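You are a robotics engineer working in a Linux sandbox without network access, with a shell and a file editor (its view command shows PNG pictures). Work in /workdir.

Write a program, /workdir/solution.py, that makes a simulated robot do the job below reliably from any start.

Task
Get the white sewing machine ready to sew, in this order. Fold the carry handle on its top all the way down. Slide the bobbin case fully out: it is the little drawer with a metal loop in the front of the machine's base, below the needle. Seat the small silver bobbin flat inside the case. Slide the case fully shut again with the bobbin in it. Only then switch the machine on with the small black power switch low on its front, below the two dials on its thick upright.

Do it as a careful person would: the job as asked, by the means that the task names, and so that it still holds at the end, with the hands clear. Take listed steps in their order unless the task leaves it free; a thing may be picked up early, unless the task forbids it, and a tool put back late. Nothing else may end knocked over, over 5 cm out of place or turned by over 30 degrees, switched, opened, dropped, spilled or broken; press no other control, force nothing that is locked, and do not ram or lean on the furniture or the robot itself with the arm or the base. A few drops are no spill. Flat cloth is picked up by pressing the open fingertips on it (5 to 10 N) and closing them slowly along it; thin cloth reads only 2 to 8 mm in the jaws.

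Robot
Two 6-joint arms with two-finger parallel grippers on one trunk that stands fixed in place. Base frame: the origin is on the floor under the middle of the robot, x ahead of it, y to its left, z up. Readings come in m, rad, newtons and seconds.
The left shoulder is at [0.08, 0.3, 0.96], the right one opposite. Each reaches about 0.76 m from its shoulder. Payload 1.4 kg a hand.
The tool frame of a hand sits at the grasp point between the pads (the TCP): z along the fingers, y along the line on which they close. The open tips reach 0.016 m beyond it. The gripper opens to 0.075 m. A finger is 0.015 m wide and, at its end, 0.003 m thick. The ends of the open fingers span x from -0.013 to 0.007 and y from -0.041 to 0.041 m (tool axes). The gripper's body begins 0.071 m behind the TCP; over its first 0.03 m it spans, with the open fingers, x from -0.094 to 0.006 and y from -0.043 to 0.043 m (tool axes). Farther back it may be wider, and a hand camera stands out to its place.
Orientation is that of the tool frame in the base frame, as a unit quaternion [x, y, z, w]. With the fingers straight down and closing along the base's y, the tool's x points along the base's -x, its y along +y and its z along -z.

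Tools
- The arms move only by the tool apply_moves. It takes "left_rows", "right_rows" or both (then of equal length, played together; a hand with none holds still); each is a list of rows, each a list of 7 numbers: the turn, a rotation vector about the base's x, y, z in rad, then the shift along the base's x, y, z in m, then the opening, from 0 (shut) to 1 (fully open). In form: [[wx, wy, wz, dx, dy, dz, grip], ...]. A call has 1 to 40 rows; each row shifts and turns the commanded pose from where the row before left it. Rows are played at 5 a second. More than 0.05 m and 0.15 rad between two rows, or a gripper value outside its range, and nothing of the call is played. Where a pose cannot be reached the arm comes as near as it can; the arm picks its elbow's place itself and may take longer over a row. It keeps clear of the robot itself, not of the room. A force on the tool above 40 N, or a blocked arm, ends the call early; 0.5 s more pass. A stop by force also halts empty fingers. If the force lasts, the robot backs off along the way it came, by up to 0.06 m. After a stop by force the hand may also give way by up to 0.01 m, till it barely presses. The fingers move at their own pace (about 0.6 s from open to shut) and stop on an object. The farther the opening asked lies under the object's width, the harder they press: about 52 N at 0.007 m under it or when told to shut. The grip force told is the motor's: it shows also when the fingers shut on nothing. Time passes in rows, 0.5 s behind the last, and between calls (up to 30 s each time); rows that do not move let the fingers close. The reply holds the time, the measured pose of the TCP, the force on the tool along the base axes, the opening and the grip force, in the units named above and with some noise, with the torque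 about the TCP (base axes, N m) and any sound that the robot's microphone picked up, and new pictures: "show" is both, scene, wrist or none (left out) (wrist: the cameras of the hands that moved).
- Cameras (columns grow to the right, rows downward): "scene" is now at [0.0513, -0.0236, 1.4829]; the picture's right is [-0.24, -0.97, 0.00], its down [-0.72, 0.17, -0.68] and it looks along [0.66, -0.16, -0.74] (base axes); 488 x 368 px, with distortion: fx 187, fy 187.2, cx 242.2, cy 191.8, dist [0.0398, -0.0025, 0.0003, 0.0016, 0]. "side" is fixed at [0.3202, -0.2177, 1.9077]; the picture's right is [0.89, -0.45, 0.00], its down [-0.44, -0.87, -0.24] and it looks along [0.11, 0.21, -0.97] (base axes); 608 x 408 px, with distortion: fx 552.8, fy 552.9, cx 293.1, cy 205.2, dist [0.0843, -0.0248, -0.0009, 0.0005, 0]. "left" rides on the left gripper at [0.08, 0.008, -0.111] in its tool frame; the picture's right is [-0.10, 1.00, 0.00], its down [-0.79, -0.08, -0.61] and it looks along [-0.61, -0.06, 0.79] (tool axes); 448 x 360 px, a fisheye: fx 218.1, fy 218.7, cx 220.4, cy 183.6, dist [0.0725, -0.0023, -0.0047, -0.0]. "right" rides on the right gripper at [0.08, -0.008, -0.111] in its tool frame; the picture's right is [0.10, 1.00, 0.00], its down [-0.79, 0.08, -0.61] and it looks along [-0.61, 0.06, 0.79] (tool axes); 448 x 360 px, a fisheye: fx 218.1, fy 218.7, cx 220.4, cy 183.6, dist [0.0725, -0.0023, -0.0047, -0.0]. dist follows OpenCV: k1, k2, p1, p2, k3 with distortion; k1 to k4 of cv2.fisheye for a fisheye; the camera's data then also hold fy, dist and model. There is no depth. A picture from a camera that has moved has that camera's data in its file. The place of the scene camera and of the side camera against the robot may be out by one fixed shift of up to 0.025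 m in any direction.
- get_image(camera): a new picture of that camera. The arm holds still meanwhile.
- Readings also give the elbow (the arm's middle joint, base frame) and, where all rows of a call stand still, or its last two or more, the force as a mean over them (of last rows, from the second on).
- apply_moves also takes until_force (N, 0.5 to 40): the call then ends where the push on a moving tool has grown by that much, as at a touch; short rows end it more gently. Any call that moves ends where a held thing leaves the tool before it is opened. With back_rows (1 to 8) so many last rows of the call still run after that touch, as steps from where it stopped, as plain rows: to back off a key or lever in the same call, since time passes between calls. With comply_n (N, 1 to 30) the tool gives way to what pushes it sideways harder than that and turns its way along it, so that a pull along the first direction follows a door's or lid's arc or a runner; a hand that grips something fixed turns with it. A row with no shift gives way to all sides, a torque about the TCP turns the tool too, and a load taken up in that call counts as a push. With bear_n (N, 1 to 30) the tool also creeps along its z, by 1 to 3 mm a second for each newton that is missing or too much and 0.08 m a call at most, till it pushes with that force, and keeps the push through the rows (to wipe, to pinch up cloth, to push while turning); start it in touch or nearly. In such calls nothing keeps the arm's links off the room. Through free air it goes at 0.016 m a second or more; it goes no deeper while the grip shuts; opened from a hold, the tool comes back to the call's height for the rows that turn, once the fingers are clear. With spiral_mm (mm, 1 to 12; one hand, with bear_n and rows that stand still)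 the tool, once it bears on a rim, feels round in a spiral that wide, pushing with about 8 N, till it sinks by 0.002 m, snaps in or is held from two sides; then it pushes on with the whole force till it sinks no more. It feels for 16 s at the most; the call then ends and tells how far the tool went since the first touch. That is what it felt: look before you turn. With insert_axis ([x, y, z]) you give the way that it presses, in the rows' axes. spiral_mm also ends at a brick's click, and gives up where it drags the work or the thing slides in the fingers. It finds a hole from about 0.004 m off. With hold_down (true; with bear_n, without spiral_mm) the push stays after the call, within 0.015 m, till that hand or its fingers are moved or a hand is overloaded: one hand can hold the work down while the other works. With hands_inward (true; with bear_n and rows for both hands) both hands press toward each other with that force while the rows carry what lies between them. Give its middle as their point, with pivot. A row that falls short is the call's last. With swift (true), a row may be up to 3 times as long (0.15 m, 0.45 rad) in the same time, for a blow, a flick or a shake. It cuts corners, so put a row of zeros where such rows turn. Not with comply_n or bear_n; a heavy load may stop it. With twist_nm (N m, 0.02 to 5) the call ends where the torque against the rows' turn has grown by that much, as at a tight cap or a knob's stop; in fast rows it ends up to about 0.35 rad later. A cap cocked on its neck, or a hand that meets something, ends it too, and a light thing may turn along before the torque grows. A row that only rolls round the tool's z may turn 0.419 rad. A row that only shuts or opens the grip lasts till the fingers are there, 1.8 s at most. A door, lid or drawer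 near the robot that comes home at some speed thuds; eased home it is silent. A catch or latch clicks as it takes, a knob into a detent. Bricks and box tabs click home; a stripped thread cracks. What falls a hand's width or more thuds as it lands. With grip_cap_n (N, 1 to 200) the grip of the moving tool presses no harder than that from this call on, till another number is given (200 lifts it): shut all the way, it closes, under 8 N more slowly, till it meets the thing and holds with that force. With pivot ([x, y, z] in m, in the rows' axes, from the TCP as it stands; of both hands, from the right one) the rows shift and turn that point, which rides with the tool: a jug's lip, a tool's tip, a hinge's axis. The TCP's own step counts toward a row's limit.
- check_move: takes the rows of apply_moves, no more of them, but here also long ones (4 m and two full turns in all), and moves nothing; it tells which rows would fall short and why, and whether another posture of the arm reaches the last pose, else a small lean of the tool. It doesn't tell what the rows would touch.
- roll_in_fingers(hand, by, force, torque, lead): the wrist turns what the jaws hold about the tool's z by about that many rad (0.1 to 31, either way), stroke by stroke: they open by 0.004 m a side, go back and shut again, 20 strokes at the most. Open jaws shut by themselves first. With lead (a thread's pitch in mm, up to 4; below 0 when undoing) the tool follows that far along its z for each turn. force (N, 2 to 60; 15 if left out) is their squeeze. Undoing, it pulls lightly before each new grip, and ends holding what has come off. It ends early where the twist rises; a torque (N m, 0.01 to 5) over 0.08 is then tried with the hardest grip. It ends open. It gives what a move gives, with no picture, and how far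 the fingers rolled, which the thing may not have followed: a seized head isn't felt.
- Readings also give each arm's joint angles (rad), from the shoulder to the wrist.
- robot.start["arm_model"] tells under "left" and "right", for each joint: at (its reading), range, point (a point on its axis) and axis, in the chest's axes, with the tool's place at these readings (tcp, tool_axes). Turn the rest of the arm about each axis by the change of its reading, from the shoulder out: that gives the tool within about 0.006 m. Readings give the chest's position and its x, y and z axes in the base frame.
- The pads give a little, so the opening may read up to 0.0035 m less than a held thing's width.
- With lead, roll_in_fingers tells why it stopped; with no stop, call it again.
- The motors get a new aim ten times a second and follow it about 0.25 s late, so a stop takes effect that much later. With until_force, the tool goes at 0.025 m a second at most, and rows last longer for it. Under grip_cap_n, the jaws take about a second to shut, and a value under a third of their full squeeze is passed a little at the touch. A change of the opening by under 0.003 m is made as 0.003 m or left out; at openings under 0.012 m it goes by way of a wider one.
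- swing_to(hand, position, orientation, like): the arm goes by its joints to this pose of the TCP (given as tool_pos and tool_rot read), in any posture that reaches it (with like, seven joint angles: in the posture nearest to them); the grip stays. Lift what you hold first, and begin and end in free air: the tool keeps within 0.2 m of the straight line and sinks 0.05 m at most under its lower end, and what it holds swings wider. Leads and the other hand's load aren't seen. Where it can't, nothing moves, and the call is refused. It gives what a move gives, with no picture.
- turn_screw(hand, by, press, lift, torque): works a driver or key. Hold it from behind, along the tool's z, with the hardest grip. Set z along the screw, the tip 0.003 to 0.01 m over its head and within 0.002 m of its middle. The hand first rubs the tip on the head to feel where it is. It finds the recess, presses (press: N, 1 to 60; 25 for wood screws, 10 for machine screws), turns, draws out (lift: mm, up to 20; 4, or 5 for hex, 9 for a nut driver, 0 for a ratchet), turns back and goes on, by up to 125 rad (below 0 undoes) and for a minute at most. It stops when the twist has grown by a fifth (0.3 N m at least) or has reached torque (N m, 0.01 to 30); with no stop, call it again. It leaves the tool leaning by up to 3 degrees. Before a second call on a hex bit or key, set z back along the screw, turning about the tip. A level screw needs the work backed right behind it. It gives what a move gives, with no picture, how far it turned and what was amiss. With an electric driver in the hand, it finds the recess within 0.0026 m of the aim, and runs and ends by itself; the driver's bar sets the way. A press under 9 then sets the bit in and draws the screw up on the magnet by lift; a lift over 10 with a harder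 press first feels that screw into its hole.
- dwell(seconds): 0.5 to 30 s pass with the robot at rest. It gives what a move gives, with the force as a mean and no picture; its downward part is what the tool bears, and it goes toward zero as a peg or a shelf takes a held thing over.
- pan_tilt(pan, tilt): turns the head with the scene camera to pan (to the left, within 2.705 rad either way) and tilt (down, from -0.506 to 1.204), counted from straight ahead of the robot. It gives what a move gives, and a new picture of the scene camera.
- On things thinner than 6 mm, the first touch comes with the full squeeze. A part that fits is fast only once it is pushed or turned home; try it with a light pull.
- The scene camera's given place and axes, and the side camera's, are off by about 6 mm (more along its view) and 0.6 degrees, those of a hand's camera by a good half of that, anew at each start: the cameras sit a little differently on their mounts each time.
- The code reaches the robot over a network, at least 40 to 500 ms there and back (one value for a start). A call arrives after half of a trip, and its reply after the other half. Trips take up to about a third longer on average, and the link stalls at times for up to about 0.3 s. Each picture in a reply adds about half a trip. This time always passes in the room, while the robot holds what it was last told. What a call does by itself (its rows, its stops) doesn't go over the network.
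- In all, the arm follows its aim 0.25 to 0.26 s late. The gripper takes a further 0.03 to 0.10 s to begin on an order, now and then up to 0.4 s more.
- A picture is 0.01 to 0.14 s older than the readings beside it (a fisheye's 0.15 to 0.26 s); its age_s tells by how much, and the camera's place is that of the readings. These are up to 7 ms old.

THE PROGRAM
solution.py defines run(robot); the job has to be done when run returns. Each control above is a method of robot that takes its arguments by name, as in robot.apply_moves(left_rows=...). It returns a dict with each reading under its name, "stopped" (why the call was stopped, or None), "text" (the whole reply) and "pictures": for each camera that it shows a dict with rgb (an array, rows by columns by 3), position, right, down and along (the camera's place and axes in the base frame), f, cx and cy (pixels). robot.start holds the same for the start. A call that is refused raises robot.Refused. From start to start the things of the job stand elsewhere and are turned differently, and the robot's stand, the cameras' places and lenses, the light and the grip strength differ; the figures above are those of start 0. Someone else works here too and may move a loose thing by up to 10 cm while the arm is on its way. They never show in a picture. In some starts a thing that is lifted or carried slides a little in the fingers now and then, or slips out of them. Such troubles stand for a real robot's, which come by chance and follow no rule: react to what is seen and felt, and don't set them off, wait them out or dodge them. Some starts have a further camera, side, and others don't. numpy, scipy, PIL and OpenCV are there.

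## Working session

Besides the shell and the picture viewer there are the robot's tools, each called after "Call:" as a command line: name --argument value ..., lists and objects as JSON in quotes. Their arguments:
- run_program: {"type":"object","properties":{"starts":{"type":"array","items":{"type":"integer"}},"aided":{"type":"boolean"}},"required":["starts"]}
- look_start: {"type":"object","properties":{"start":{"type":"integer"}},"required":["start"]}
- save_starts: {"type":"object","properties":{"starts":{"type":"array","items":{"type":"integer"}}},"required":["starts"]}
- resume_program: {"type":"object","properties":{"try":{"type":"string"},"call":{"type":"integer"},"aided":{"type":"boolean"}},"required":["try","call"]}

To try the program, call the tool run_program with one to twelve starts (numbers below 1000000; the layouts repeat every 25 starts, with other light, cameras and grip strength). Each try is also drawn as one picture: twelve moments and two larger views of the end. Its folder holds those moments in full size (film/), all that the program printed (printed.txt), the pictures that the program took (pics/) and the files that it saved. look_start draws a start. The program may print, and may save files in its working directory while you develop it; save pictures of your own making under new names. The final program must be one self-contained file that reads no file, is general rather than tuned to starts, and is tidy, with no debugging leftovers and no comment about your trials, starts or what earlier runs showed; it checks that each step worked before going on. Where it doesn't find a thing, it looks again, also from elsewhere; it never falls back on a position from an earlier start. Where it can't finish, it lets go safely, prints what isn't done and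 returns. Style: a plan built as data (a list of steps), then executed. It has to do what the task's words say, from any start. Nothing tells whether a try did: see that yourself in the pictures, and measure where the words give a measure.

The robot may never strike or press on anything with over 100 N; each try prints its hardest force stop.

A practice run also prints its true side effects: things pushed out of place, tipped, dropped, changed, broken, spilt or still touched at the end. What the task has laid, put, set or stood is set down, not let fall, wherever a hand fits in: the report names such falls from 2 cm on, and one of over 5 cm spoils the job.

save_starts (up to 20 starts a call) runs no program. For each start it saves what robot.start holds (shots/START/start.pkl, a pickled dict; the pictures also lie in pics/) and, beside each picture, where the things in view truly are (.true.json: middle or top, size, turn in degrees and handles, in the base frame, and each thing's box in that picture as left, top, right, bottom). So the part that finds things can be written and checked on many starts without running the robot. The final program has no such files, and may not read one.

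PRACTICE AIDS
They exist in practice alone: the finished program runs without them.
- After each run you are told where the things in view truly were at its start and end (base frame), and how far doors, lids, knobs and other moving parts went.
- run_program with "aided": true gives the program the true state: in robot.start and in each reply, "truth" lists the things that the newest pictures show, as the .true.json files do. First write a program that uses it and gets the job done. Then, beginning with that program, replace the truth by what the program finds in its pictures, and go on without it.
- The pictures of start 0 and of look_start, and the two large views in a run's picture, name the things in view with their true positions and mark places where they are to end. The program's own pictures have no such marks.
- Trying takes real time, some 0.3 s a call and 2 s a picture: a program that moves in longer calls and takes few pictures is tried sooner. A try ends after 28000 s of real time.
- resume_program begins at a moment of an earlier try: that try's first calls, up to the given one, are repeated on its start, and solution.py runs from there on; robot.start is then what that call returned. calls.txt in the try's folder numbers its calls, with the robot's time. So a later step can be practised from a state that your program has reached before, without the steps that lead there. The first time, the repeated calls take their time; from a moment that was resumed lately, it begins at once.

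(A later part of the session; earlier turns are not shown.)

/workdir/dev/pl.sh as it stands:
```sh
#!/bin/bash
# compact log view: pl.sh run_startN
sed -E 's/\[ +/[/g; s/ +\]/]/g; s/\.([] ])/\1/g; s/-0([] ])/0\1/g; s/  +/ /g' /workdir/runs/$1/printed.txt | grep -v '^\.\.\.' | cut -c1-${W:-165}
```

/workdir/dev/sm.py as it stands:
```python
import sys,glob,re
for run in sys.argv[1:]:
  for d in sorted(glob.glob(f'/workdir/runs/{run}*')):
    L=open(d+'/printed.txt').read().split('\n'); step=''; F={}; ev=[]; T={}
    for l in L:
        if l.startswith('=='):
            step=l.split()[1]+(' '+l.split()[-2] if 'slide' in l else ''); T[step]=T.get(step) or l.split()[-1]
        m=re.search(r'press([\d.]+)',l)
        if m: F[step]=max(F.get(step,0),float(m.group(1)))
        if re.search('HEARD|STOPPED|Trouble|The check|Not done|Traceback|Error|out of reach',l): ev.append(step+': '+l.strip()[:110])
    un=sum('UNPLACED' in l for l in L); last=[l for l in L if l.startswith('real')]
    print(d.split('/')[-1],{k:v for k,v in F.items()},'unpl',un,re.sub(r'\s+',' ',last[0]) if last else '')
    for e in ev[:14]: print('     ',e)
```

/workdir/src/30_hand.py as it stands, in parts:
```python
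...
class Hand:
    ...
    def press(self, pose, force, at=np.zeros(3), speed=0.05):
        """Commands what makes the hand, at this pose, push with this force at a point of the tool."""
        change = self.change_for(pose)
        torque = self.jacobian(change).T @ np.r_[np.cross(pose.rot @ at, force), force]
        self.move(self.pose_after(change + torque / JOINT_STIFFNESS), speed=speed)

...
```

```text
...............................................................................................................................................................................................................................................................................................................................................................................................................................................................................................................................................................................................................................................................................................................................................................................................................................................................................................................................................................................................................................................................................................................................................................................................................................................................................................................................................................................................................................................................................................................................................................................................................................................................................................................................................................................................................................................................................................................................................................................................................................................................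....................................................................................................................................................................................................................................................................................................................................................................................................................................................................................................................................

start 1221: the program ran to its end; ended at 221 s after 276 calls; force stops 0; side effects: none; picture: runs/026_start1221/film.png
truly, at the start (base frame, m): sewing machine carry handle middle [0.654, -0.089, 1.095], turned to 0.0 degrees (shut 0.0, open 85.0); bobbin case middle [0.507, -0.052, 0.806], slid to 0.0 (shut 0.0, open 0.052); bobbin middle [0.288, 0.166, 0.776], turned -42.0 degrees; sewing machine bobbin case top [0.516, -0.042, 0.803], turned -45.0 degrees; sewing machine power middle [0.71, -0.259, 0.865], slid to 0.0 (shut 0.0, open 0.01); sewing machine reverse key middle [0.532, -0.054, 0.955], slid to -0.0 (shut 0.0, open 0.003); sewing machine tension dial middle [0.564, -0.101, 1.02], turned to 50.0 degrees (shut 0.0, open 100.0); sewing machine length dial middle [0.691, -0.249, 0.92], turned to 100.0 degrees (shut 0.0, open 150.0); sewing machine start key middle [0.508, -0.03, 0.955], slid to -0.0 (shut 0.0, open 0.003); sewing machine stitch dial middle [0.691, -0.249, 0.995], turned to 0.0 degrees (shut 0.0, open 110.0); sewing machine middle [0.651, -0.099, 0.916], turned -45.0 degrees; presser foot lever middle [0.575, -0.017, 0.898], slid to 0.0 (shut 0.0, open 0.012); sewing machine plug middle [0.82, -0.367,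 0.88], turned -135.0 degrees; sewing machine handwheel middle [0.804, -0.252, 0.995], turned to 0.0 degrees (shut 0.0, open 360.0); thread spool middle [0.753, -0.152, 1.09], turned 135.0 degrees; sewing machine cord middle [0.831, -0.303, 0.789]
truly, at the end (base frame, m): sewing machine carry handle middle [0.632, -0.11, 1.067], turned to 85.0 degrees (shut 0.0, open 85.0); bobbin case middle [0.507, -0.052, 0.806], slid to 0.0 (shut 0.0, open 0.052); bobbin middle [0.517, -0.045, 0.809], turned -61.0 degrees; sewing machine bobbin case top [0.516, -0.042, 0.803], turned -45.0 degrees; sewing machine power middle [0.717, -0.266, 0.865], slid to 0.01 (shut 0.0, open 0.01); sewing machine start key middle [0.508, -0.03, 0.955], slid to -0.0 (shut 0.0, open 0.003); sewing machine reverse key middle [0.533, -0.054, 0.955], slid to -0.0 (shut 0.0, open 0.003); presser foot lever middle [0.575, -0.017, 0.897], slid to 0.0007 (shut 0.0, open 0.012); sewing machine length dial middle [0.691, -0.249, 0.92], turned to 100.0 degrees (shut 0.0, open 150.0); sewing machine tension dial middle [0.564, -0.101, 1.02], turned to 50.0 degrees (shut 0.0, open 100.0); sewing machine stitch dial middle [0.691, -0.249, 0.995], turned to 0.0 degrees (shut 0.0, open 110.0); sewing machine middle [0.651, -0.099, 0.916], turned -45.0 degrees; sewing machine plug middle [0.82, -0.367, 0.88], turned -135.0 degrees; sewing machine handwheel middle [0.804, -0.252, 0.995], turned to -0.0 degrees (shut 0.0, open 360.0); thread spool middle [0.753, -0.152, 1.09], turned 135.0 degrees; sewing machine cord middle [0.831, -0.303, 0.789]
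truly, parts that move: sewing machine carry handle turns from 0 (shut) to 85 (open) degrees: 0 at the start, 0 to 85 on the way, 85 at the end; bobbin case slides from 0 (shut) to 52 (open) mm: 0 at the start, 0 to 52 on the way, 0 at the end; sewing machine power slides from 0 (shut) to 10 (open) mm: 0 at the start, 0 to 10 on the way, 10 at the end; sewing machine reverse key slides from 0 (shut) to 3 (open) mm: -0 at the start, -0 to -0 on the way, -0 at the end; sewing machine tension dial turns from 0 (shut) to 100 (open) degrees: 50 at the start, 50 to 50 on the way, 50 at the end; sewing machine length dial turns from 0 (shut) to 150 (open) degrees: 100 at the start, 100 to 100 on the way, 100 at the end; sewing machine start key slides from 0 (shut) to 3 (open) mm: -0 at the start, -0 to -0 on the way, -0 at the end; sewing machine stitch dial turns from 0 (shut) to 110 (open) degrees: 0 at the start, 0 to 0 on the way, 0 at the end
....................................................................................................................................................................................................................................................................................................................................................................................................................................................................................................................................................................................................................................................................................................................................................................................................................................................................................................................................................................................................................................................................................................................................................................................................................................................................................................................................................................................................................................................................................................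...............................................................................................................................................................................................................................................................................................................................................................................................................................................................................................................................................................................................................................................................................................................................................................................................................................................................................................................................................................................................................................................................................................

start 1323: the program ran to its end; ended at 204 s after 252 calls; force stops 0; side effects: none; picture: runs/026_start1323/film.png
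truly, at the start (base frame, m): sewing machine carry handle middle [0.654, -0.089, 1.095], turned to 0.0 degrees (shut 0.0, open 85.0); bobbin case middle [0.507, -0.052, 0.806], slid to 0.0 (shut 0.0, open 0.052); bobbin middle [0.278, 0.158, 0.776], turned 36.0 degrees; sewing machine bobbin case top [0.516, -0.042, 0.803], turned -45.0 degrees; sewing machine power middle [0.71, -0.259, 0.865], slid to 0.0 (shut 0.0, open 0.01); sewing machine reverse key middle [0.532, -0.054, 0.955], slid to -0.0 (shut 0.0, open 0.003); sewing machine tension dial middle [0.564, -0.101, 1.02], turned to 50.0 degrees (shut 0.0, open 100.0); sewing machine start key middle [0.508, -0.03, 0.955], slid to -0.0 (shut 0.0, open 0.003); sewing machine length dial middle [0.691, -0.249, 0.92], turned to 100.0 degrees (shut 0.0, open 150.0); sewing machine stitch dial middle [0.691, -0.249, 0.995], turned to 0.0 degrees (shut 0.0, open 110.0); sewing machine middle [0.651, -0.099, 0.916], turned -45.0 degrees; presser foot lever middle [0.575, -0.017, 0.898], slid to 0.0 (shut 0.0, open 0.012); sewing machine plug middle [0.82, -0.367, 0.88], turned -135.0 degrees; sewing machine handwheel middle [0.804, -0.252, 0.995], turned to 0.0 degrees (shut 0.0, open 360.0); thread spool middle [0.753, -0.152, 1.09], turned 135.0 degrees; sewing machine cord middle [0.831, -0.303, 0.789]
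truly, at the end (base frame, m): sewing machine carry handle middle [0.632, -0.11, 1.067], turned to 85.0 degrees (shut 0.0, open 85.0); bobbin case middle [0.507, -0.052, 0.806], slid to 0.0 (shut 0.0, open 0.052); bobbin middle [0.516, -0.043, 0.809], turned 26.0 degrees; sewing machine bobbin case top [0.516, -0.042, 0.803], turned -45.0 degrees; sewing machine power middle [0.717, -0.266, 0.865], slid to 0.01 (shut 0.0, open 0.01); sewing machine start key middle [0.508, -0.03, 0.955], slid to -0.0 (shut 0.0, open 0.003); sewing machine reverse key middle [0.533, -0.054, 0.955], slid to -0.0 (shut 0.0, open 0.003); presser foot lever middle [0.575, -0.017, 0.897], slid to 0.0007 (shut 0.0, open 0.012); sewing machine length dial middle [0.691, -0.249, 0.92], turned to 100.0 degrees (shut 0.0, open 150.0); sewing machine stitch dial middle [0.691, -0.249, 0.995], turned to 0.0 degrees (shut 0.0, open 110.0); sewing machine tension dial middle [0.564, -0.101, 1.02], turned to 50.0 degrees (shut 0.0, open 100.0); sewing machine middle [0.651, -0.099, 0.916], turned -45.0 degrees; sewing machine plug middle [0.82, -0.367, 0.88], turned -135.0 degrees; sewing machine handwheel middle [0.804, -0.252, 0.995], turned to -0.0 degrees (shut 0.0, open 360.0); thread spool middle [0.753, -0.152, 1.09], turned 135.0 degrees; sewing machine cord middle [0.831, -0.303, 0.789]
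truly, parts that move: sewing machine carry handle turns from 0 (shut) to 85 (open) degrees: 0 at the start, 0 to 85 on the way, 85 at the end; bobbin case slides from 0 (shut) to 52 (open) mm: 0 at the start, 0 to 52 on the way, 0 at the end; sewing machine power slides from 0 (shut) to 10 (open) mm: 0 at the start, 0 to 10 on the way, 10 at the end; sewing machine reverse key slides from 0 (shut) to 3 (open) mm: -0 at the start, -0 to -0 on the way, -0 at the end; sewing machine tension dial turns from 0 (shut) to 100 (open) degrees: 50 at the start, 50 to 50 on the way, 50 at the end; sewing machine start key slides from 0 (shut) to 3 (open) mm: -0 at the start, -0 to -0 on the way, -0 at the end; sewing machine length dial turns from 0 (shut) to 150 (open) degrees: 100 at the start, 100 to 100 on the way, 100 at the end; sewing machine stitch dial turns from 0 (shut) to 110 (open) degrees: 0 at the start, 0 to 0 on the way, 0 at the end
....................................................................................................................................................................................................................................................................................................................................................................................................................................................................................................................................................................................................................................................................................................................................................................................................................................................................................................................................................................................................................................................................................................................................................................................................................................................................................................................................................................................................................................................................................................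...............................................................................................................................................................................................................................................................................................................................................................................................................................................................................................................................................................................................................................................................................................................................................................................................................................................................................................................................................................................................................................................................................................

start 1424: the program ran to its end; ended at 208 s after 237 calls; force stops 0; side effects: none; picture: runs/026_start1424/film.png
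truly, at the start (base frame, m): sewing machine carry handle middle [0.654, -0.089, 1.095], turned to 0.0 degrees (shut 0.0, open 85.0); bobbin case middle [0.507, -0.052, 0.806], slid to 0.0 (shut 0.0, open 0.052); bobbin middle [0.362, 0.086, 0.776], turned 83.0 degrees; sewing machine bobbin case top [0.516, -0.042, 0.803], turned -45.0 degrees; sewing machine reverse key middle [0.532, -0.054, 0.955], slid to -0.0 (shut 0.0, open 0.003); sewing machine tension dial middle [0.564, -0.101, 1.02], turned to 50.0 degrees (shut 0.0, open 100.0); sewing machine length dial middle [0.691, -0.249, 0.92], turned to 100.0 degrees (shut 0.0, open 150.0); sewing machine start key middle [0.508, -0.03, 0.955], slid to -0.0 (shut 0.0, open 0.003); sewing machine stitch dial middle [0.691, -0.249, 0.995], turned to 0.0 degrees (shut 0.0, open 110.0); sewing machine middle [0.651, -0.099, 0.916], turned -45.0 degrees; presser foot lever middle [0.575, -0.017, 0.898], slid to 0.0 (shut 0.0, open 0.012); sewing machine plug middle [0.82, -0.367, 0.88], turned -135.0 degrees; sewing machine handwheel middle [0.804, -0.252, 0.995], turned to 0.0 degrees (shut 0.0, open 360.0); thread spool middle [0.753, -0.152, 1.09], turned 135.0 degrees; sewing machine cord middle [0.831, -0.303, 0.789]
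truly, at the end (base frame, m): sewing machine carry handle middle [0.632, -0.11, 1.067], turned to 85.0 degrees (shut 0.0, open 85.0); bobbin case middle [0.507, -0.052, 0.806], slid to 0.0 (shut 0.0, open 0.052); bobbin middle [0.517, -0.043, 0.809], turned 71.0 degrees; sewing machine bobbin case top [0.516, -0.042, 0.803], turned -45.0 degrees; sewing machine power middle [0.717, -0.266, 0.865], slid to 0.0099 (shut 0.0, open 0.01); sewing machine start key middle [0.508, -0.03, 0.955], slid to -0.0 (shut 0.0, open 0.003); sewing machine reverse key middle [0.532, -0.054, 0.955], slid to -0.0 (shut 0.0, open 0.003); presser foot lever middle [0.575, -0.017, 0.897], slid to 0.0006 (shut 0.0, open 0.012); sewing machine length dial middle [0.691, -0.249, 0.92], turned to 100.0 degrees (shut 0.0, open 150.0); sewing machine tension dial middle [0.564, -0.101, 1.02], turned to 50.0 degrees (shut 0.0, open 100.0); sewing machine stitch dial middle [0.691, -0.249, 0.995], turned to 0.0 degrees (shut 0.0, open 110.0); sewing machine middle [0.651, -0.099, 0.916], turned -45.0 degrees; sewing machine handwheel middle [0.804, -0.252, 0.995], turned to -0.0 degrees (shut 0.0, open 360.0); sewing machine plug middle [0.82, -0.367, 0.88], turned -135.0 degrees; thread spool middle [0.753, -0.152, 1.09], turned 135.0 degrees; sewing machine cord middle [0.831, -0.303, 0.789]
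truly, parts that move: sewing machine carry handle turns from 0 (shut) to 85 (open) degrees: 0 at the start, 0 to 85 on the way, 85 at the end; bobbin case slides from 0 (shut) to 52 (open) mm: 0 at the start, 0 to 52 on the way, 0 at the end; sewing machine reverse key slides from 0 (shut) to 3 (open) mm: -0 at the start, -0 to -0 on the way, -0 at the end; sewing machine tension dial turns from 0 (shut) to 100 (open) degrees: 50 at the start, 50 to 50 on the way, 50 at the end; sewing machine length dial turns from 0 (shut) to 150 (open) degrees: 100 at the start, 100 to 100 on the way, 100 at the end; sewing machine start key slides from 0 (shut) to 3 (open) mm: -0 at the start, -0 to -0 on the way, -0 at the end; sewing machine stitch dial turns from 0 (shut) to 110 (open) degrees: 0 at the start, 0 to 0 on the way, 0 at the end; presser foot lever slides from 0 (shut) to 12 (open) mm: 0 at the start, 0 to 0.6 on the way, 0.6 at the end
....................................................................................................................................................................................................................................................................................................................................................................................................................................................................................................................................................................................................................................................................................................................................................................................................................................................................................................................................................................................................................................................................................................................................................................................................................................................................................................................................................................................................................................................................................................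...............................................................................................................................................................................................................................................................................................................................................................................................................................................................................................................................................................................................................................................................................................................................................................................................................................................................................................................................................................................................................................................................................................

start 1517: the program ran to its end; ended at 200 s after 242 calls; force stops 0; side effects: none; picture: runs/026_start1517/film.png
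truly, at the start (base frame, m): sewing machine carry handle middle [0.619, -0.053, 1.095], turned to 0.0 degrees (shut 0.0, open 85.0); bobbin case middle [0.472, -0.016, 0.806], slid to 0.0 (shut 0.0, open 0.052); bobbin middle [0.284, 0.154, 0.776], turned -129.0 degrees; sewing machine bobbin case top [0.481, -0.007, 0.803], turned -45.0 degrees; sewing machine length dial middle [0.656, -0.214, 0.92], turned to 100.0 degrees (shut 0.0, open 150.0); sewing machine stitch dial middle [0.656, -0.214, 0.995], turned to 0.0 degrees (shut 0.0, open 110.0); sewing machine tension dial middle [0.529, -0.065, 1.02], turned to 50.0 degrees (shut 0.0, open 100.0); sewing machine reverse key middle [0.497, -0.019, 0.955], slid to -0.0 (shut 0.0, open 0.003); sewing machine start key middle [0.472, 0.006, 0.955], slid to -0.0 (shut 0.0, open 0.003); presser foot lever middle [0.54, 0.018, 0.898], slid to 0.0 (shut 0.0, open 0.012); sewing machine middle [0.615, -0.064, 0.916], turned -45.0 degrees; sewing machine plug middle [0.784, -0.332, 0.88], turned -135.0 degrees; sewing machine handwheel middle [0.768, -0.217, 0.995], turned to 0.0 degrees (shut 0.0, open 360.0); sewing machine cord middle [0.795, -0.268, 0.789]; thread spool middle [0.718, -0.117, 1.09], turned 135.0 degrees
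truly, at the end (base frame, m): sewing machine carry handle middle [0.597, -0.075, 1.067], turned to 85.0 degrees (shut 0.0, open 85.0); bobbin case middle [0.472, -0.016, 0.806], slid to 0.0 (shut 0.0, open 0.052); bobbin middle [0.485, -0.011, 0.809], turned -147.0 degrees; sewing machine bobbin case top [0.481, -0.007, 0.803], turned -45.0 degrees; sewing machine power middle [0.681, -0.231, 0.865], slid to 0.01 (shut 0.0, open 0.01); sewing machine start key middle [0.472, 0.006, 0.955], slid to -0.0 (shut 0.0, open 0.003); sewing machine reverse key middle [0.497, -0.019, 0.955], slid to -0.0 (shut 0.0, open 0.003); presser foot lever middle [0.54, 0.018, 0.897], slid to 0.0007 (shut 0.0, open 0.012); sewing machine length dial middle [0.656, -0.214, 0.92], turned to 100.0 degrees (shut 0.0, open 150.0); sewing machine tension dial middle [0.529, -0.065, 1.02], turned to 50.0 degrees (shut 0.0, open 100.0); sewing machine stitch dial middle [0.656, -0.214, 0.995], turned to 0.0 degrees (shut 0.0, open 110.0); sewing machine middle [0.615, -0.064, 0.916], turned -45.0 degrees; sewing machine plug middle [0.784, -0.332, 0.88], turned -135.0 degrees; sewing machine handwheel middle [0.768, -0.217, 0.995], turned to -0.0 degrees (shut 0.0, open 360.0); thread spool middle [0.718, -0.117, 1.09], turned 135.0 degrees; sewing machine cord middle [0.795, -0.268, 0.789]
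truly, parts that move: sewing machine carry handle turns from 0 (shut) to 85 (open) degrees: 0 at the start, 0 to 85 on the way, 85 at the end; bobbin case slides from 0 (shut) to 52 (open) mm: 0 at the start, 0 to 52 on the way, 0 at the end; sewing machine length dial turns from 0 (shut) to 150 (open) degrees: 100 at the start, 100 to 100 on the way, 100 at the end; sewing machine stitch dial turns from 0 (shut) to 110 (open) degrees: 0 at the start, 0 to 0 on the way, 0 at the end; sewing machine tension dial turns from 0 (shut) to 100 (open) degrees: 50 at the start, 50 to 50 on the way, 50 at the end; sewing machine reverse key slides from 0 (shut) to 3 (open) mm: -0 at the start, -0 to -0 on the way, -0 at the end; sewing machine start key slides from 0 (shut) to 3 (open) mm: -0 at the start, -0 to -0 on the way, -0 at the end; presser foot lever slides from 0 (shut) to 12 (open) mm: 0 at the start, 0 to 0.7 on the way, 0.7 at the end
....................................................................................................................................................................................................................................................................................................................................................................................................................................................................................................................................................................................................................................................................................................................................................................................................................................................................................................................................................................................................................................................................................................................................................................................................................................................................................................................................................................................................................................................................................................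...............................................................................................................................................................................................................................................................................................................................................................................................................................................................................................................................................................................................................................................................................................................................................................................................................................................................................................................................................................................................................................................................................................

start 1619: the program ran to its end; ended at 228 s after 250 calls; force stops 0; side effects: none; picture: runs/026_start1619/film.png
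truly, at the start (base frame, m): sewing machine carry handle middle [0.619, -0.053, 1.095], turned to 0.0 degrees (shut 0.0, open 85.0); bobbin case middle [0.472, -0.016, 0.806], slid to 0.0 (shut 0.0, open 0.052); bobbin middle [0.346, 0.144, 0.776], turned -172.0 degrees; sewing machine bobbin case top [0.481, -0.007, 0.803], turned -45.0 degrees; sewing machine power middle [0.674, -0.224, 0.865], slid to 0.0 (shut 0.0, open 0.01); sewing machine length dial middle [0.656, -0.214, 0.92], turned to 100.0 degrees (shut 0.0, open 150.0); sewing machine stitch dial middle [0.656, -0.214, 0.995], turned to 0.0 degrees (shut 0.0, open 110.0); sewing machine tension dial middle [0.529, -0.065, 1.02], turned to 50.0 degrees (shut 0.0, open 100.0); sewing machine reverse key middle [0.497, -0.019, 0.955], slid to -0.0 (shut 0.0, open 0.003); sewing machine start key middle [0.472, 0.006, 0.955], slid to -0.0 (shut 0.0, open 0.003); presser foot lever middle [0.54, 0.018, 0.898], slid to 0.0 (shut 0.0, open 0.012); sewing machine middle [0.615, -0.064, 0.916], turned -45.0 degrees; sewing machine plug middle [0.784, -0.332, 0.88], turned -135.0 degrees; sewing machine handwheel middle [0.768, -0.217, 0.995], turned to 0.0 degrees (shut 0.0, open 360.0); sewing machine cord middle [0.795, -0.268, 0.789]; thread spool middle [0.718, -0.117, 1.09], turned 135.0 degrees
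truly, at the end (base frame, m): sewing machine carry handle middle [0.597, -0.075, 1.067], turned to 85.0 degrees (shut 0.0, open 85.0); bobbin case middle [0.472, -0.016, 0.806], slid to 0.0 (shut 0.0, open 0.052); bobbin middle [0.479, -0.008, 0.809], turned 175.0 degrees; sewing machine bobbin case top [0.481, -0.007, 0.803], turned -45.0 degrees; sewing machine power middle [0.682, -0.231, 0.865], slid to 0.01 (shut 0.0, open 0.01); sewing machine start key middle [0.472, 0.006, 0.955], slid to -0.0 (shut 0.0, open 0.003); sewing machine reverse key middle [0.497, -0.019, 0.955], slid to -0.0 (shut 0.0, open 0.003); presser foot lever middle [0.54, 0.018, 0.897], slid to 0.0007 (shut 0.0, open 0.012); sewing machine length dial middle [0.656, -0.214, 0.92], turned to 100.0 degrees (shut 0.0, open 150.0); sewing machine stitch dial middle [0.656, -0.214, 0.995], turned to 0.0 degrees (shut 0.0, open 110.0); sewing machine tension dial middle [0.529, -0.065, 1.02], turned to 50.0 degrees (shut 0.0, open 100.0); sewing machine middle [0.615, -0.064, 0.916], turned -45.0 degrees; sewing machine plug middle [0.784, -0.332, 0.88], turned -135.0 degrees; sewing machine handwheel middle [0.768, -0.217, 0.995], turned to -0.0 degrees (shut 0.0, open 360.0); thread spool middle [0.718, -0.117, 1.09], turned 135.0 degrees; sewing machine cord middle [0.795, -0.268, 0.789]
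truly, parts that move: sewing machine carry handle turns from 0 (shut) to 85 (open) degrees: 0 at the start, 0 to 85 on the way, 85 at the end; bobbin case slides from 0 (shut) to 52 (open) mm: 0 at the start, 0 to 52 on the way, 0 at the end; sewing machine power slides from 0 (shut) to 10 (open) mm: 0 at the start, 0 to 10 on the way, 10 at the end; sewing machine length dial turns from 0 (shut) to 150 (open) degrees: 100 at the start, 100 to 100 on the way, 100 at the end; sewing machine stitch dial turns from 0 (shut) to 110 (open) degrees: 0 at the start, 0 to 0 on the way, 0 at the end; sewing machine tension dial turns from 0 (shut) to 100 (open) degrees: 50 at the start, 50 to 50 on the way, 50 at the end; sewing machine reverse key slides from 0 (shut) to 3 (open) mm: -0 at the start, -0 to -0 on the way, -0 at the end; sewing machine start key slides from 0 (shut) to 3 (open) mm: -0 at the start, -0 to -0 on the way, -0 at the end
....................................................................................................................................................................................................................................................................................................................................................................................................................................................................................................................................................................................................................................................................................................................................................................................................................................................................................................................................................................................................................................................................................................................................................................................................................................................................................................................................................................................................................................................................................................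...............................................................................................................................................................................................................................................................................................................................................................................................................................................................................................................................................................................................................................................................................................................................................................................................................................................................................................................................................................................................................................................................................................

start 1702: the program ran to its end; ended at 248 s after 287 calls; force stops 0; side effects: none; picture: runs/026_start1702/film.png
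truly, at the start (base frame, m): sewing machine carry handle middle [0.583, -0.018, 1.095], turned to 0.0 degrees (shut 0.0, open 85.0); bobbin case middle [0.436, 0.019, 0.806], slid to 0.0 (shut 0.0, open 0.052); bobbin middle [0.218, 0.233, 0.776], turned 162.0 degrees; sewing machine bobbin case top [0.445, 0.028, 0.803], turned -45.0 degrees; sewing machine power middle [0.639, -0.188, 0.865], slid to 0.0 (shut 0.0, open 0.01); sewing machine length dial middle [0.621, -0.178, 0.92], turned to 100.0 degrees (shut 0.0, open 150.0); sewing machine start key middle [0.437, 0.041, 0.955], slid to -0.0 (shut 0.0, open 0.003); presser foot lever middle [0.504, 0.053, 0.898], slid to 0.0 (shut 0.0, open 0.012); sewing machine stitch dial middle [0.62, -0.179, 0.995], turned to 0.0 degrees (shut 0.0, open 110.0); sewing machine reverse key middle [0.462, 0.016, 0.955], slid to -0.0 (shut 0.0, open 0.003); sewing machine tension dial middle [0.493, -0.03, 1.02], turned to 50.0 degrees (shut 0.0, open 100.0); sewing machine middle [0.58, -0.028, 0.916], turned -45.0 degrees; sewing machine plug middle [0.749, -0.296, 0.88], turned -135.0 degrees; sewing machine handwheel middle [0.733, -0.181, 0.995], turned to 0.0 degrees (shut 0.0, open 360.0); sewing machine cord middle [0.76, -0.232, 0.789]; thread spool middle [0.682, -0.081, 1.09], turned 135.0 degrees
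truly, at the end (base frame, m): sewing machine carry handle middle [0.562, -0.04, 1.067], turned to 85.0 degrees (shut 0.0, open 85.0); bobbin case middle [0.436, 0.019, 0.806], slid to 0.0 (shut 0.0, open 0.052); bobbin middle [0.445, 0.028, 0.809], turned 161.0 degrees; sewing machine bobbin case top [0.446, 0.028, 0.803], turned -45.0 degrees; sewing machine power middle [0.646, -0.195, 0.865], slid to 0.01 (shut 0.0, open 0.01); sewing machine start key middle [0.437, 0.041, 0.955], slid to -0.0 (shut 0.0, open 0.003); sewing machine reverse key middle [0.462, 0.016, 0.955], slid to -0.0 (shut 0.0, open 0.003); presser foot lever middle [0.505, 0.053, 0.897], slid to 0.0008 (shut 0.0, open 0.012); sewing machine length dial middle [0.621, -0.178, 0.92], turned to 100.0 degrees (shut 0.0, open 150.0); sewing machine stitch dial middle [0.621, -0.179, 0.995], turned to 0.0 degrees (shut 0.0, open 110.0); sewing machine tension dial middle [0.493, -0.03, 1.02], turned to 50.0 degrees (shut 0.0, open 100.0); sewing machine middle [0.58, -0.028, 0.916], turned -45.0 degrees; sewing machine plug middle [0.749, -0.296, 0.88], turned -135.0 degrees; sewing machine handwheel middle [0.733, -0.181, 0.995], turned to -0.0 degrees (shut 0.0, open 360.0); thread spool middle [0.682, -0.081, 1.09], turned 135.0 degrees; sewing machine cord middle [0.76, -0.232, 0.789]
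truly, parts that move: sewing machine carry handle turns from 0 (shut) to 85 (open) degrees: 0 at the start, 0 to 85 on the way, 85 at the end; bobbin case slides from 0 (shut) to 52 (open) mm: 0 at the start, 0 to 52 on the way, 0 at the end; sewing machine power slides from 0 (shut) to 10 (open) mm: 0 at the start, 0 to 10 on the way, 10 at the end; sewing machine length dial turns from 0 (shut) to 150 (open) degrees: 100 at the start, 100 to 100 on the way, 100 at the end; sewing machine start key slides from 0 (shut) to 3 (open) mm: -0 at the start, -0 to -0 on the way, -0 at the end; presser foot lever slides from 0 (shut) to 12 (open) mm: 0 at the start, 0 to 0.8 on the way, 0.8 at the end; sewing machine stitch dial turns from 0 (shut) to 110 (open) degrees: 0 at the start, 0 to 0 on the way, 0 at the end; sewing machine reverse key slides from 0 (shut) to 3 (open) mm: -0 at the start, -0 to -0 on the way, -0 at the end
..................................................................................................................................................................................................................................................................................................................................................................................................................................................................................................................................................................................................................................................................................................................................................................................................................................................................................................................................................................................................................................................................................................................................................................................................................................................................................................................................................................................................................................................................................................................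.................................................................................................................................................................................................................................................................................................................................................................................................................................................................................................................................................................................................................................................................................................................................................................................................................................................................................................................................................................................................................................................................................
```

```bash
cd /workdir; cp -r src src_v5; python3 dev/sm.py 026
```

```text
026_start1016 {'fold': 4.0, 'slide out': 6.0, 'seat': 5.0, 'slide shut': 5.0, 'switch': 13.3} unpl 0 real 374 sim 200.3 
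026_start1114 {'fold': 4.0, 'slide out': 5.0, 'seat': 5.0, 'slide shut': 5.0, 'switch': 23.2} unpl 2 real 384 sim 210.7 
      slide shut: HEARD thud
026_start1221 {'fold': 4.0, 'slide out': 6.0, 'seat': 5.0, 'slide shut': 6.0, 'switch': 21.0} unpl 7 real 414 sim 221.4 
      seat: Trouble with 'seat the bobbin in the case': the bobbin is no longer where it was.
026_start1323 {'fold': 4.0, 'slide out': 4.0, 'seat': 5.0, 'slide shut': 4.0, 'switch': 26.5} unpl 4 real 386 sim 203.6 
026_start1424 {'fold': 4.0, 'slide out': 4.0, 'seat': 5.0, 'slide shut': 4.0, 'switch': 17.7} unpl 1 real 379 sim 208.1 
026_start1517 {'fold': 4.0, 'slide out': 6.0, 'seat': 5.0, 'slide shut': 6.0, 'switch': 16.6} unpl 3 real 380 sim 200.4 
026_start1619 {'fold': 4.0, 'slide out': 5.0, 'seat': 5.0, 'slide shut': 5.0, 'switch': 19.9} unpl 0 real 397 sim 227.7 
      seat: Trouble with 'seat the bobbin in the case': the bobbin is no longer where it was.
026_start1702 {'fold': 4.0, 'slide out': 5.0, 'seat': 5.0, 'slide shut': 5.0, 'switch': 16.6} unpl 5 real 422 sim 248.0 
```

View /workdir/runs/026_start1016/film.png

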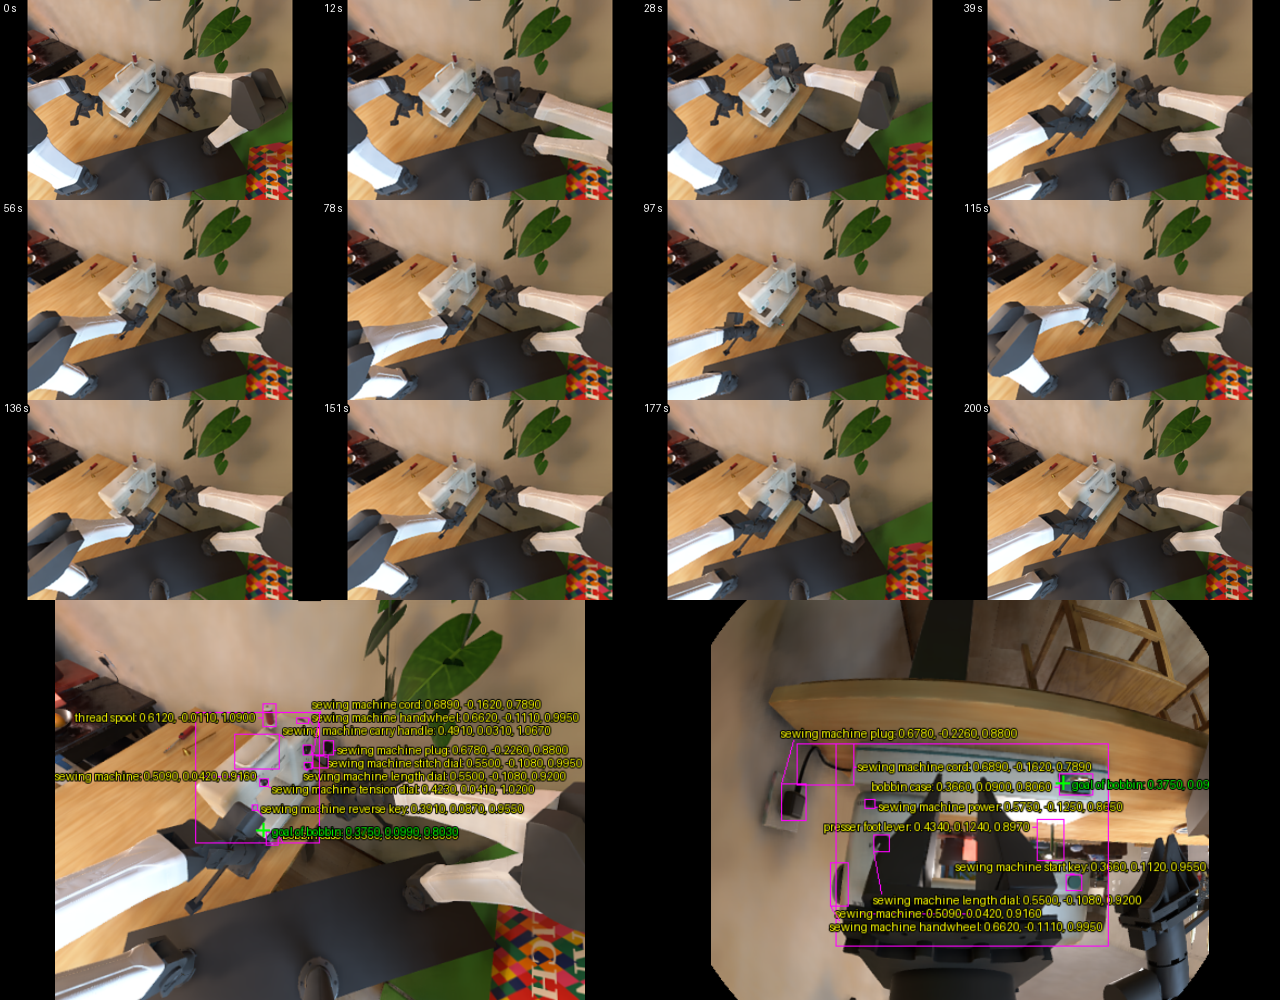

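```bash
cd /workdir; for r in 026_start1323 026_start1114; do W=150 dev/pl.sh $r | sed -n '/== switch/,$p' | grep -v '^\.\.\.' | cut -c1-130 | grep -v 'look' | head -40; done; python3 - <<'E'
import glob,re
F=[]
for d in sorted(glob.glob('/workdir/runs/0[12]*')):
    try: L=open(d+'/printed.txt').read()
    except: continue
    if '== switch' not in L: continue
    s=L[L.index('== switch'):]
    f=[float(x) for x in re.findall(r'press([\d.]+)',s)]
    if f: F.append((max(f),d.split('/')[-1]))
print(sorted(F))
E
```

```text
== switch the machine on 156.4
183 open r at[30.2 -280.7 142.5] F[0.2 0.5 -0.8] w0.024
185 travel r at[124.8 -139.2 134.1] miss[-0.2 -4.2 4.1][0 0.2 -0.5] F[2.5 3.1 -2.4] w0.024
 read knob_edges 0.0
188 travel r at[153.1 -126.6 97.6] miss[-2.6 -0.6 1.4][-0.7 0.4 -0.1] F[1.3 1.4 0.2] w0.024
192 guide r at[154.8 -106.4 97] miss[-0.9 -0.4 0.8][0.3 0 -0.2] F[5.5 6.8 -2.5] w0.024
196 guide r at[155.9 -86.5 97.4] miss[0.2 -0.5 1.2][0.1 -0.2 -0.2] F[6.7 8.2 -2.6] w0.024
197 open r at[155.8 -86.1 97.1] F[6.2 7.6 -2.7] w0.0123
200 press2.2 r at[158.7 -88.7 97.6] miss[2.6 -2.6 0.9][0.1 -0.1 -0.5] F[3 2.6 -1] w0.0123
202 press3.3 r at[156.6 -86.4 96.3] miss[0.6 -0.3 -0.4][-0.1 -0.2 -0.2] F[2.7 0.8 -0.8] w0.0123
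204 press4.4 r at[156.2 -86.3 96.5] miss[0.2 -0.2 -0.2][0 -0.2 -0.3] F[3.9 1.4 -1.1] w0.0123
206 press5.5 r at[156 -86.5 97] miss[0.1 -0.4 0.3][-0.1 -0.3 -0.1] F[5.9 2.9 -1.7] w0.0123
208 press6.6 r at[156.3 -86.3 96.6] miss[0.4 -0.2 -0.1][-0.1 -0.3 -0.2] F[6 2.3 -1.6] w0.0123
210 press7.7 r at[156.3 -86.3 96.6] miss[0.4 -0.2 -0.1][-0.1 -0.2 -0.1] F[7.3 2.9 -1.9] w0.0123
212 press8.8 r at[156.1 -86.1 96.5] miss[0.1 0 -0.2][-0.1 -0.1 -0.2] F[7.9 2.8 -2] w0.0123
214 press10.0r at[156.3 -86.4 97] miss[0.3 -0.3 0.3][-0.1 -0.2 -0.2] F[9.6 4 -2.5] w0.0123
216 press11.1r at[156.5 -86.4 96.4] miss[0.4 -0.3 -0.3][-0.1 -0.2 -0.3] F[9.9 3.6 -2.5] w0.0123
218 press12.2r at[156.3 -86.3 96.8] miss[0.3 -0.2 0][-0.1 -0.2 -0.2] F[11.8 4.9 -3] w0.0123
220 press13.3r at[156.2 -86.3 96.7] miss[0.1 -0.2 0][-0.1 -0.2 -0.2] F[12.6 5 -3.2] w0.0123
222 press14.4r at[156.4 -86.4 96.5] miss[0.3 -0.3 -0.2][0 -0.4 -0.2] F[13.9 5.9 -3.8] w0.0123
224 press15.5r at[156.4 -86.3 96.8] miss[0.3 -0.2 0.1][-0.2 -0.2 -0.3] F[14.2 5.3 -3.4] w0.0123
226 press16.6r at[156.6 -86.1 96.9] miss[0.4 0 0.2][-0.1 -0.3 -0.2] F[15.4 5.9 -3.9] w0.0123
228 press17.7r at[156.7 -86.2 96.7] miss[0.5 -0.1 0][0 -0.4 -0.3] F[16.5 6.5 -4.3] w0.0123
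230 press18.8r at[158 -86.4 96.5] miss[1.6 -0.3 -0.2][0 -0.5 -0.3] F[16.9 6.2 -4.4] w0.0123
232 press19.9r at[159.6 -86.5 96.7] miss[1.7 -0.4 0][0 -0.6 -0.4] F[17.4 6.1 -4.4] w0.0122
234 press21.0r at[160.1 -85.9 96.6] miss[1 0.2 -0.1][-0.3 -0.6 -0.2] F[18.8 6.6 -4.7] w0.0122
236 press22.1r at[162.2 -86.3 96.9] miss[2.4 -0.2 0.2][-0.1 -0.6 -0.2] F[19.1 6.4 -4.8] w0.0122
238 press23.2r at[165.4 -86.6 96.7] miss[2.8 -0.5 0][-0.2 -0.7 -0.7] F[19 5.6 -4.6] w0.0122
240 press24.3r at[166.2 -86.2 96] miss[1.3 -0.1 -0.7][-0.1 -0.8 -0.9] F[21.5 7.4 -5.5] w0.0122
242 press25.4r at[166.1 -86.4 96.7] miss[0.3 -0.3 0][0 -0.8 -1] F[24 9.4 -6.3] w0.0122
244 press26.5r at[166.3 -86.3 97.3] miss[0.4 -0.2 0.6][0 -0.9 -1] F[24.7 9.5 -6.4] w0.0122
247 open r at[162 -84.1 97.5] F[3.1 2.7 -1.1] w0.0242
250 travel r at[123.8 -139.3 121.5] miss[-1.2 -4.3 -8.5][-0.3 0.5 0.2] F[-2.4 -2.2 2.1] w0.0242
 read knob_edges 10.0
== take the right hand off the switch 200.3
253 travel r at[31.8 -279.1 139.2] miss[1.8 0.9 -0.8][-0.3 -0.3 0] F[-0.3 -0.1 0.4] w0.0242
The sewing machine is ready to sew.
real 386 sim 203.6 


== switch the machine on 162.2
178 open r at[29.9 -281 139.5] F[-0.3 -0.4 0.7] w0.0241
180 travel r at[123.2 -140.4 129.1] miss[-1.8 -5.4 -0.9][-0.4 0.7 -0.6] F[1.9 2.4 -1.6] w0.0241
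 read knob_edges 0.0
183 travel r at[152.2 -127.6 94.5] miss[-3.5 -1.6 -1.7][-0.6 0.2 -0.1] F[2.2 2.6 -0.7] w0.0241
188 guide r at[155.6 -104.8 96.8] miss[-0.1 1.2 0.6][0.2 0 0] F[3 3.6 -1.4] w0.0241
192 guide r at[155.8 -86.1 97] miss[0.1 -0.1 0.8][0.1 -0.1 0.1] F[5.3 6.6 -2.4] w0.0241
193 open r at[156.2 -85.7 96.9] F[4.5 5.6 -2] w0.0126
196 press2.2 r at[158.2 -87.7 97.1] miss[2.1 -1.8 0.4][0 -0.2 -0.4] F[2.5 1.8 -0.8] w0.0126
198 press3.3 r at[157.5 -87.1 96.8] miss[1.4 -1.2 0][0 0 -0.3] F[3.1 1.5 -0.9] w0.0126
200 press4.4 r at[156.5 -86.2 96.5] miss[0.4 -0.2 -0.2][0.1 -0.2 -0.1] F[4.3 1.9 -1.3] w0.0126
202 press5.5 r at[156.2 -86.4 96.9] miss[0.1 -0.4 0.2][-0.1 -0.2 -0.1] F[5.7 2.7 -1.5] w0.0126
204 press6.6 r at[156.4 -86.1 97] miss[0.2 -0.2 0.2][0.2 -0.3 -0.3] F[6.2 2.6 -1.8] w0.0126
206 press7.7 r at[156.7 -86.5 96.6] miss[0.4 -0.5 -0.1][0.1 -0.3 -0.2] F[7.7 3.5 -2.1] w0.0126
208 press8.8 r at[156.6 -86.2 96.6] miss[0.3 -0.3 -0.1][0 -0.3 -0.3] F[8.1 3.1 -2.1] w0.0126
210 press10.0r at[156.3 -86 96.4] miss[0 -0.1 -0.4][0.1 -0.3 -0.3] F[9.3 3.7 -2.6] w0.0126
212 press11.1r at[156.7 -86.1 96.7] miss[0.3 -0.2 0][0 -0.4 -0.1] F[10.7 4.5 -2.9] w0.0126
214 press12.2r at[156.9 -86.5 96.8] miss[0.5 -0.6 0][0.1 -0.4 -0.3] F[12.1 5.4 -3.4] w0.0126
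216 press13.3r at[156.9 -85.9 96.9] miss[0.5 0 0.1][0 -0.4 -0.3] F[12 4.4 -3.1] w0.0126
218 press14.4r at[156.6 -86.2 96.3] miss[0.1 -0.2 -0.4][0.1 -0.5 -0.3] F[13.8 5.7 -3.8] w0.0126
220 press15.5r at[156.8 -86.6 96.8] miss[0.2 -0.7 0.1][0.1 -0.5 -0.4] F[15.5 6.9 -4.2] w0.0126
222 press16.6r at[157.4 -86 96.9] miss[0.8 -0.1 0.1][0 -0.6 -0.4] F[15.2 5.8 -4] w0.0122
224 press17.7r at[159.2 -86.3 96.8] miss[2.1 -0.3 0.1][0 -0.8 -0.8] F[14.7 4.5 -3.8] w0.0122
226 press18.8r at[161.6 -85.9 96.6] miss[2.7 0 -0.1][0 -0.8 -1] F[14.7 3.6 -3.7] w0.0122
228 press19.9r at[164.2 -86.5 96.8] miss[2.5 -0.5 0.1][0 -1 -1.1] F[16.4 4.9 -4.3] w0.0122
230 press21.0r at[166.2 -86.2 96.7] miss[2.7 -0.2 -0.1][-0.2 -0.9 -1] F[16.6 4.4 -4.1] w0.0122
232 press22.1r at[166.1 -85.7 96.7] miss[0.4 0.2 0][-0.1 -1 -0.9] F[19.8 7 -5.2] w0.0122
234 press23.2r at[165.6 -86 96.4] miss[-0.1 0 -0.3][-0.1 -0.9 -0.9] F[21.6 8.3 -5.7] w0.0122
237 open r at[161.6 -82.4 97] F[0.7 0 -0.3] w0.0245
240 travel r at[123.3 -136.2 119] miss[-1.7 -1.2 -11][-0.5 0.5 0.2] F[-3.4 -3.6 3.3] w0.0245
 read knob_edges 10.0
== take the right hand off the switch 207.2
243 travel r at[29.5 -277.1 136.6] miss[-0.5 2.9 -3.4][-0.2 -0.8 0.2] F[-1 -2.4 4.3] w0.0245
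The sewing machine is ready to sew.
real 384 sim 210.7 



[(6.0, '013_start1'), (7.0, '012_start16'), (8.0, '013_start12'), (9.0, '014_start45'), (10.0, '013_start30'), (11.0, '012_start2'), (11.0, '014_start67'), (11.5, '015_start91'), (12.0, '014_start41'), (12.5, '015_start52'), (12.5, '015_start66'), (13.0, '014_start23'), (13.3, '022_start759'), (13.3, '026_start1016'), (13.4, '017_start45008'), (14.0, '014_start30'), (14.0, '014_start58'), (14.4, '020_start104'), (14.4, '022_start872'), (14.6, '017_start3020'), (15.5, '022_start533'), (15.7, '015_start74'), (15.9, '017_start1149'), (16.6, '022_start311'), (16.6, '026_start1517'), (16.6, '026_start1702'), (16.7, '015_start62'), (17.1, '017_start2012'), (17.1, '017_start60017'), (17.7, '022_start645'), (17.7, '026_start1424'), (18.8, '015_start48'), (18.8, '015_start64'), (18.8, '015_start69'), (18.8, '022_start418'), (19.5, '017_start700005'), (19.5, '017_start800010'), (19.9, '022_start205'), (19.9, '022_start990'), (19.9, '026_start1619'), (21.0, '021_start107'), (21.0, '026_start1221'), (23.2, '017_start114'), (23.2, '026_start1114'), (26.5, '026_start1323')]
```

```bash
cd /workdir; python3 - <<'E'
import glob,re
for d in sorted(glob.glob('/workdir/runs/0[12]*')):
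    try: L=open(d+'/printed.txt').read()
    except: continue
    if '== switch' not in L: continue
    s=L[L.index('== switch'):]
    M=re.findall(r'M\[([-\d.]+), ([-\d.]+)\]([-\d.]+)',s)
    f=[float(x) for x in re.findall(r'press([\d.]+)',s)]
    if M and M[0]!=M[-1]: print(d.split('/')[-1],M[0],M[-1],max(f))
E
ls runs/026_start1323
```

```text
012_start2 ('0.58', '-0.028', '-45.0') ('0.58', '-0.029', '-45.0') 11.0
017_start700005 ('0.58', '-0.028', '-45.0') ('0.581', '-0.029', '-45.0') 19.5
calls.txt
film
film.png
log.pkl
pics
printed.txt
sights.pkl
solution.py
```

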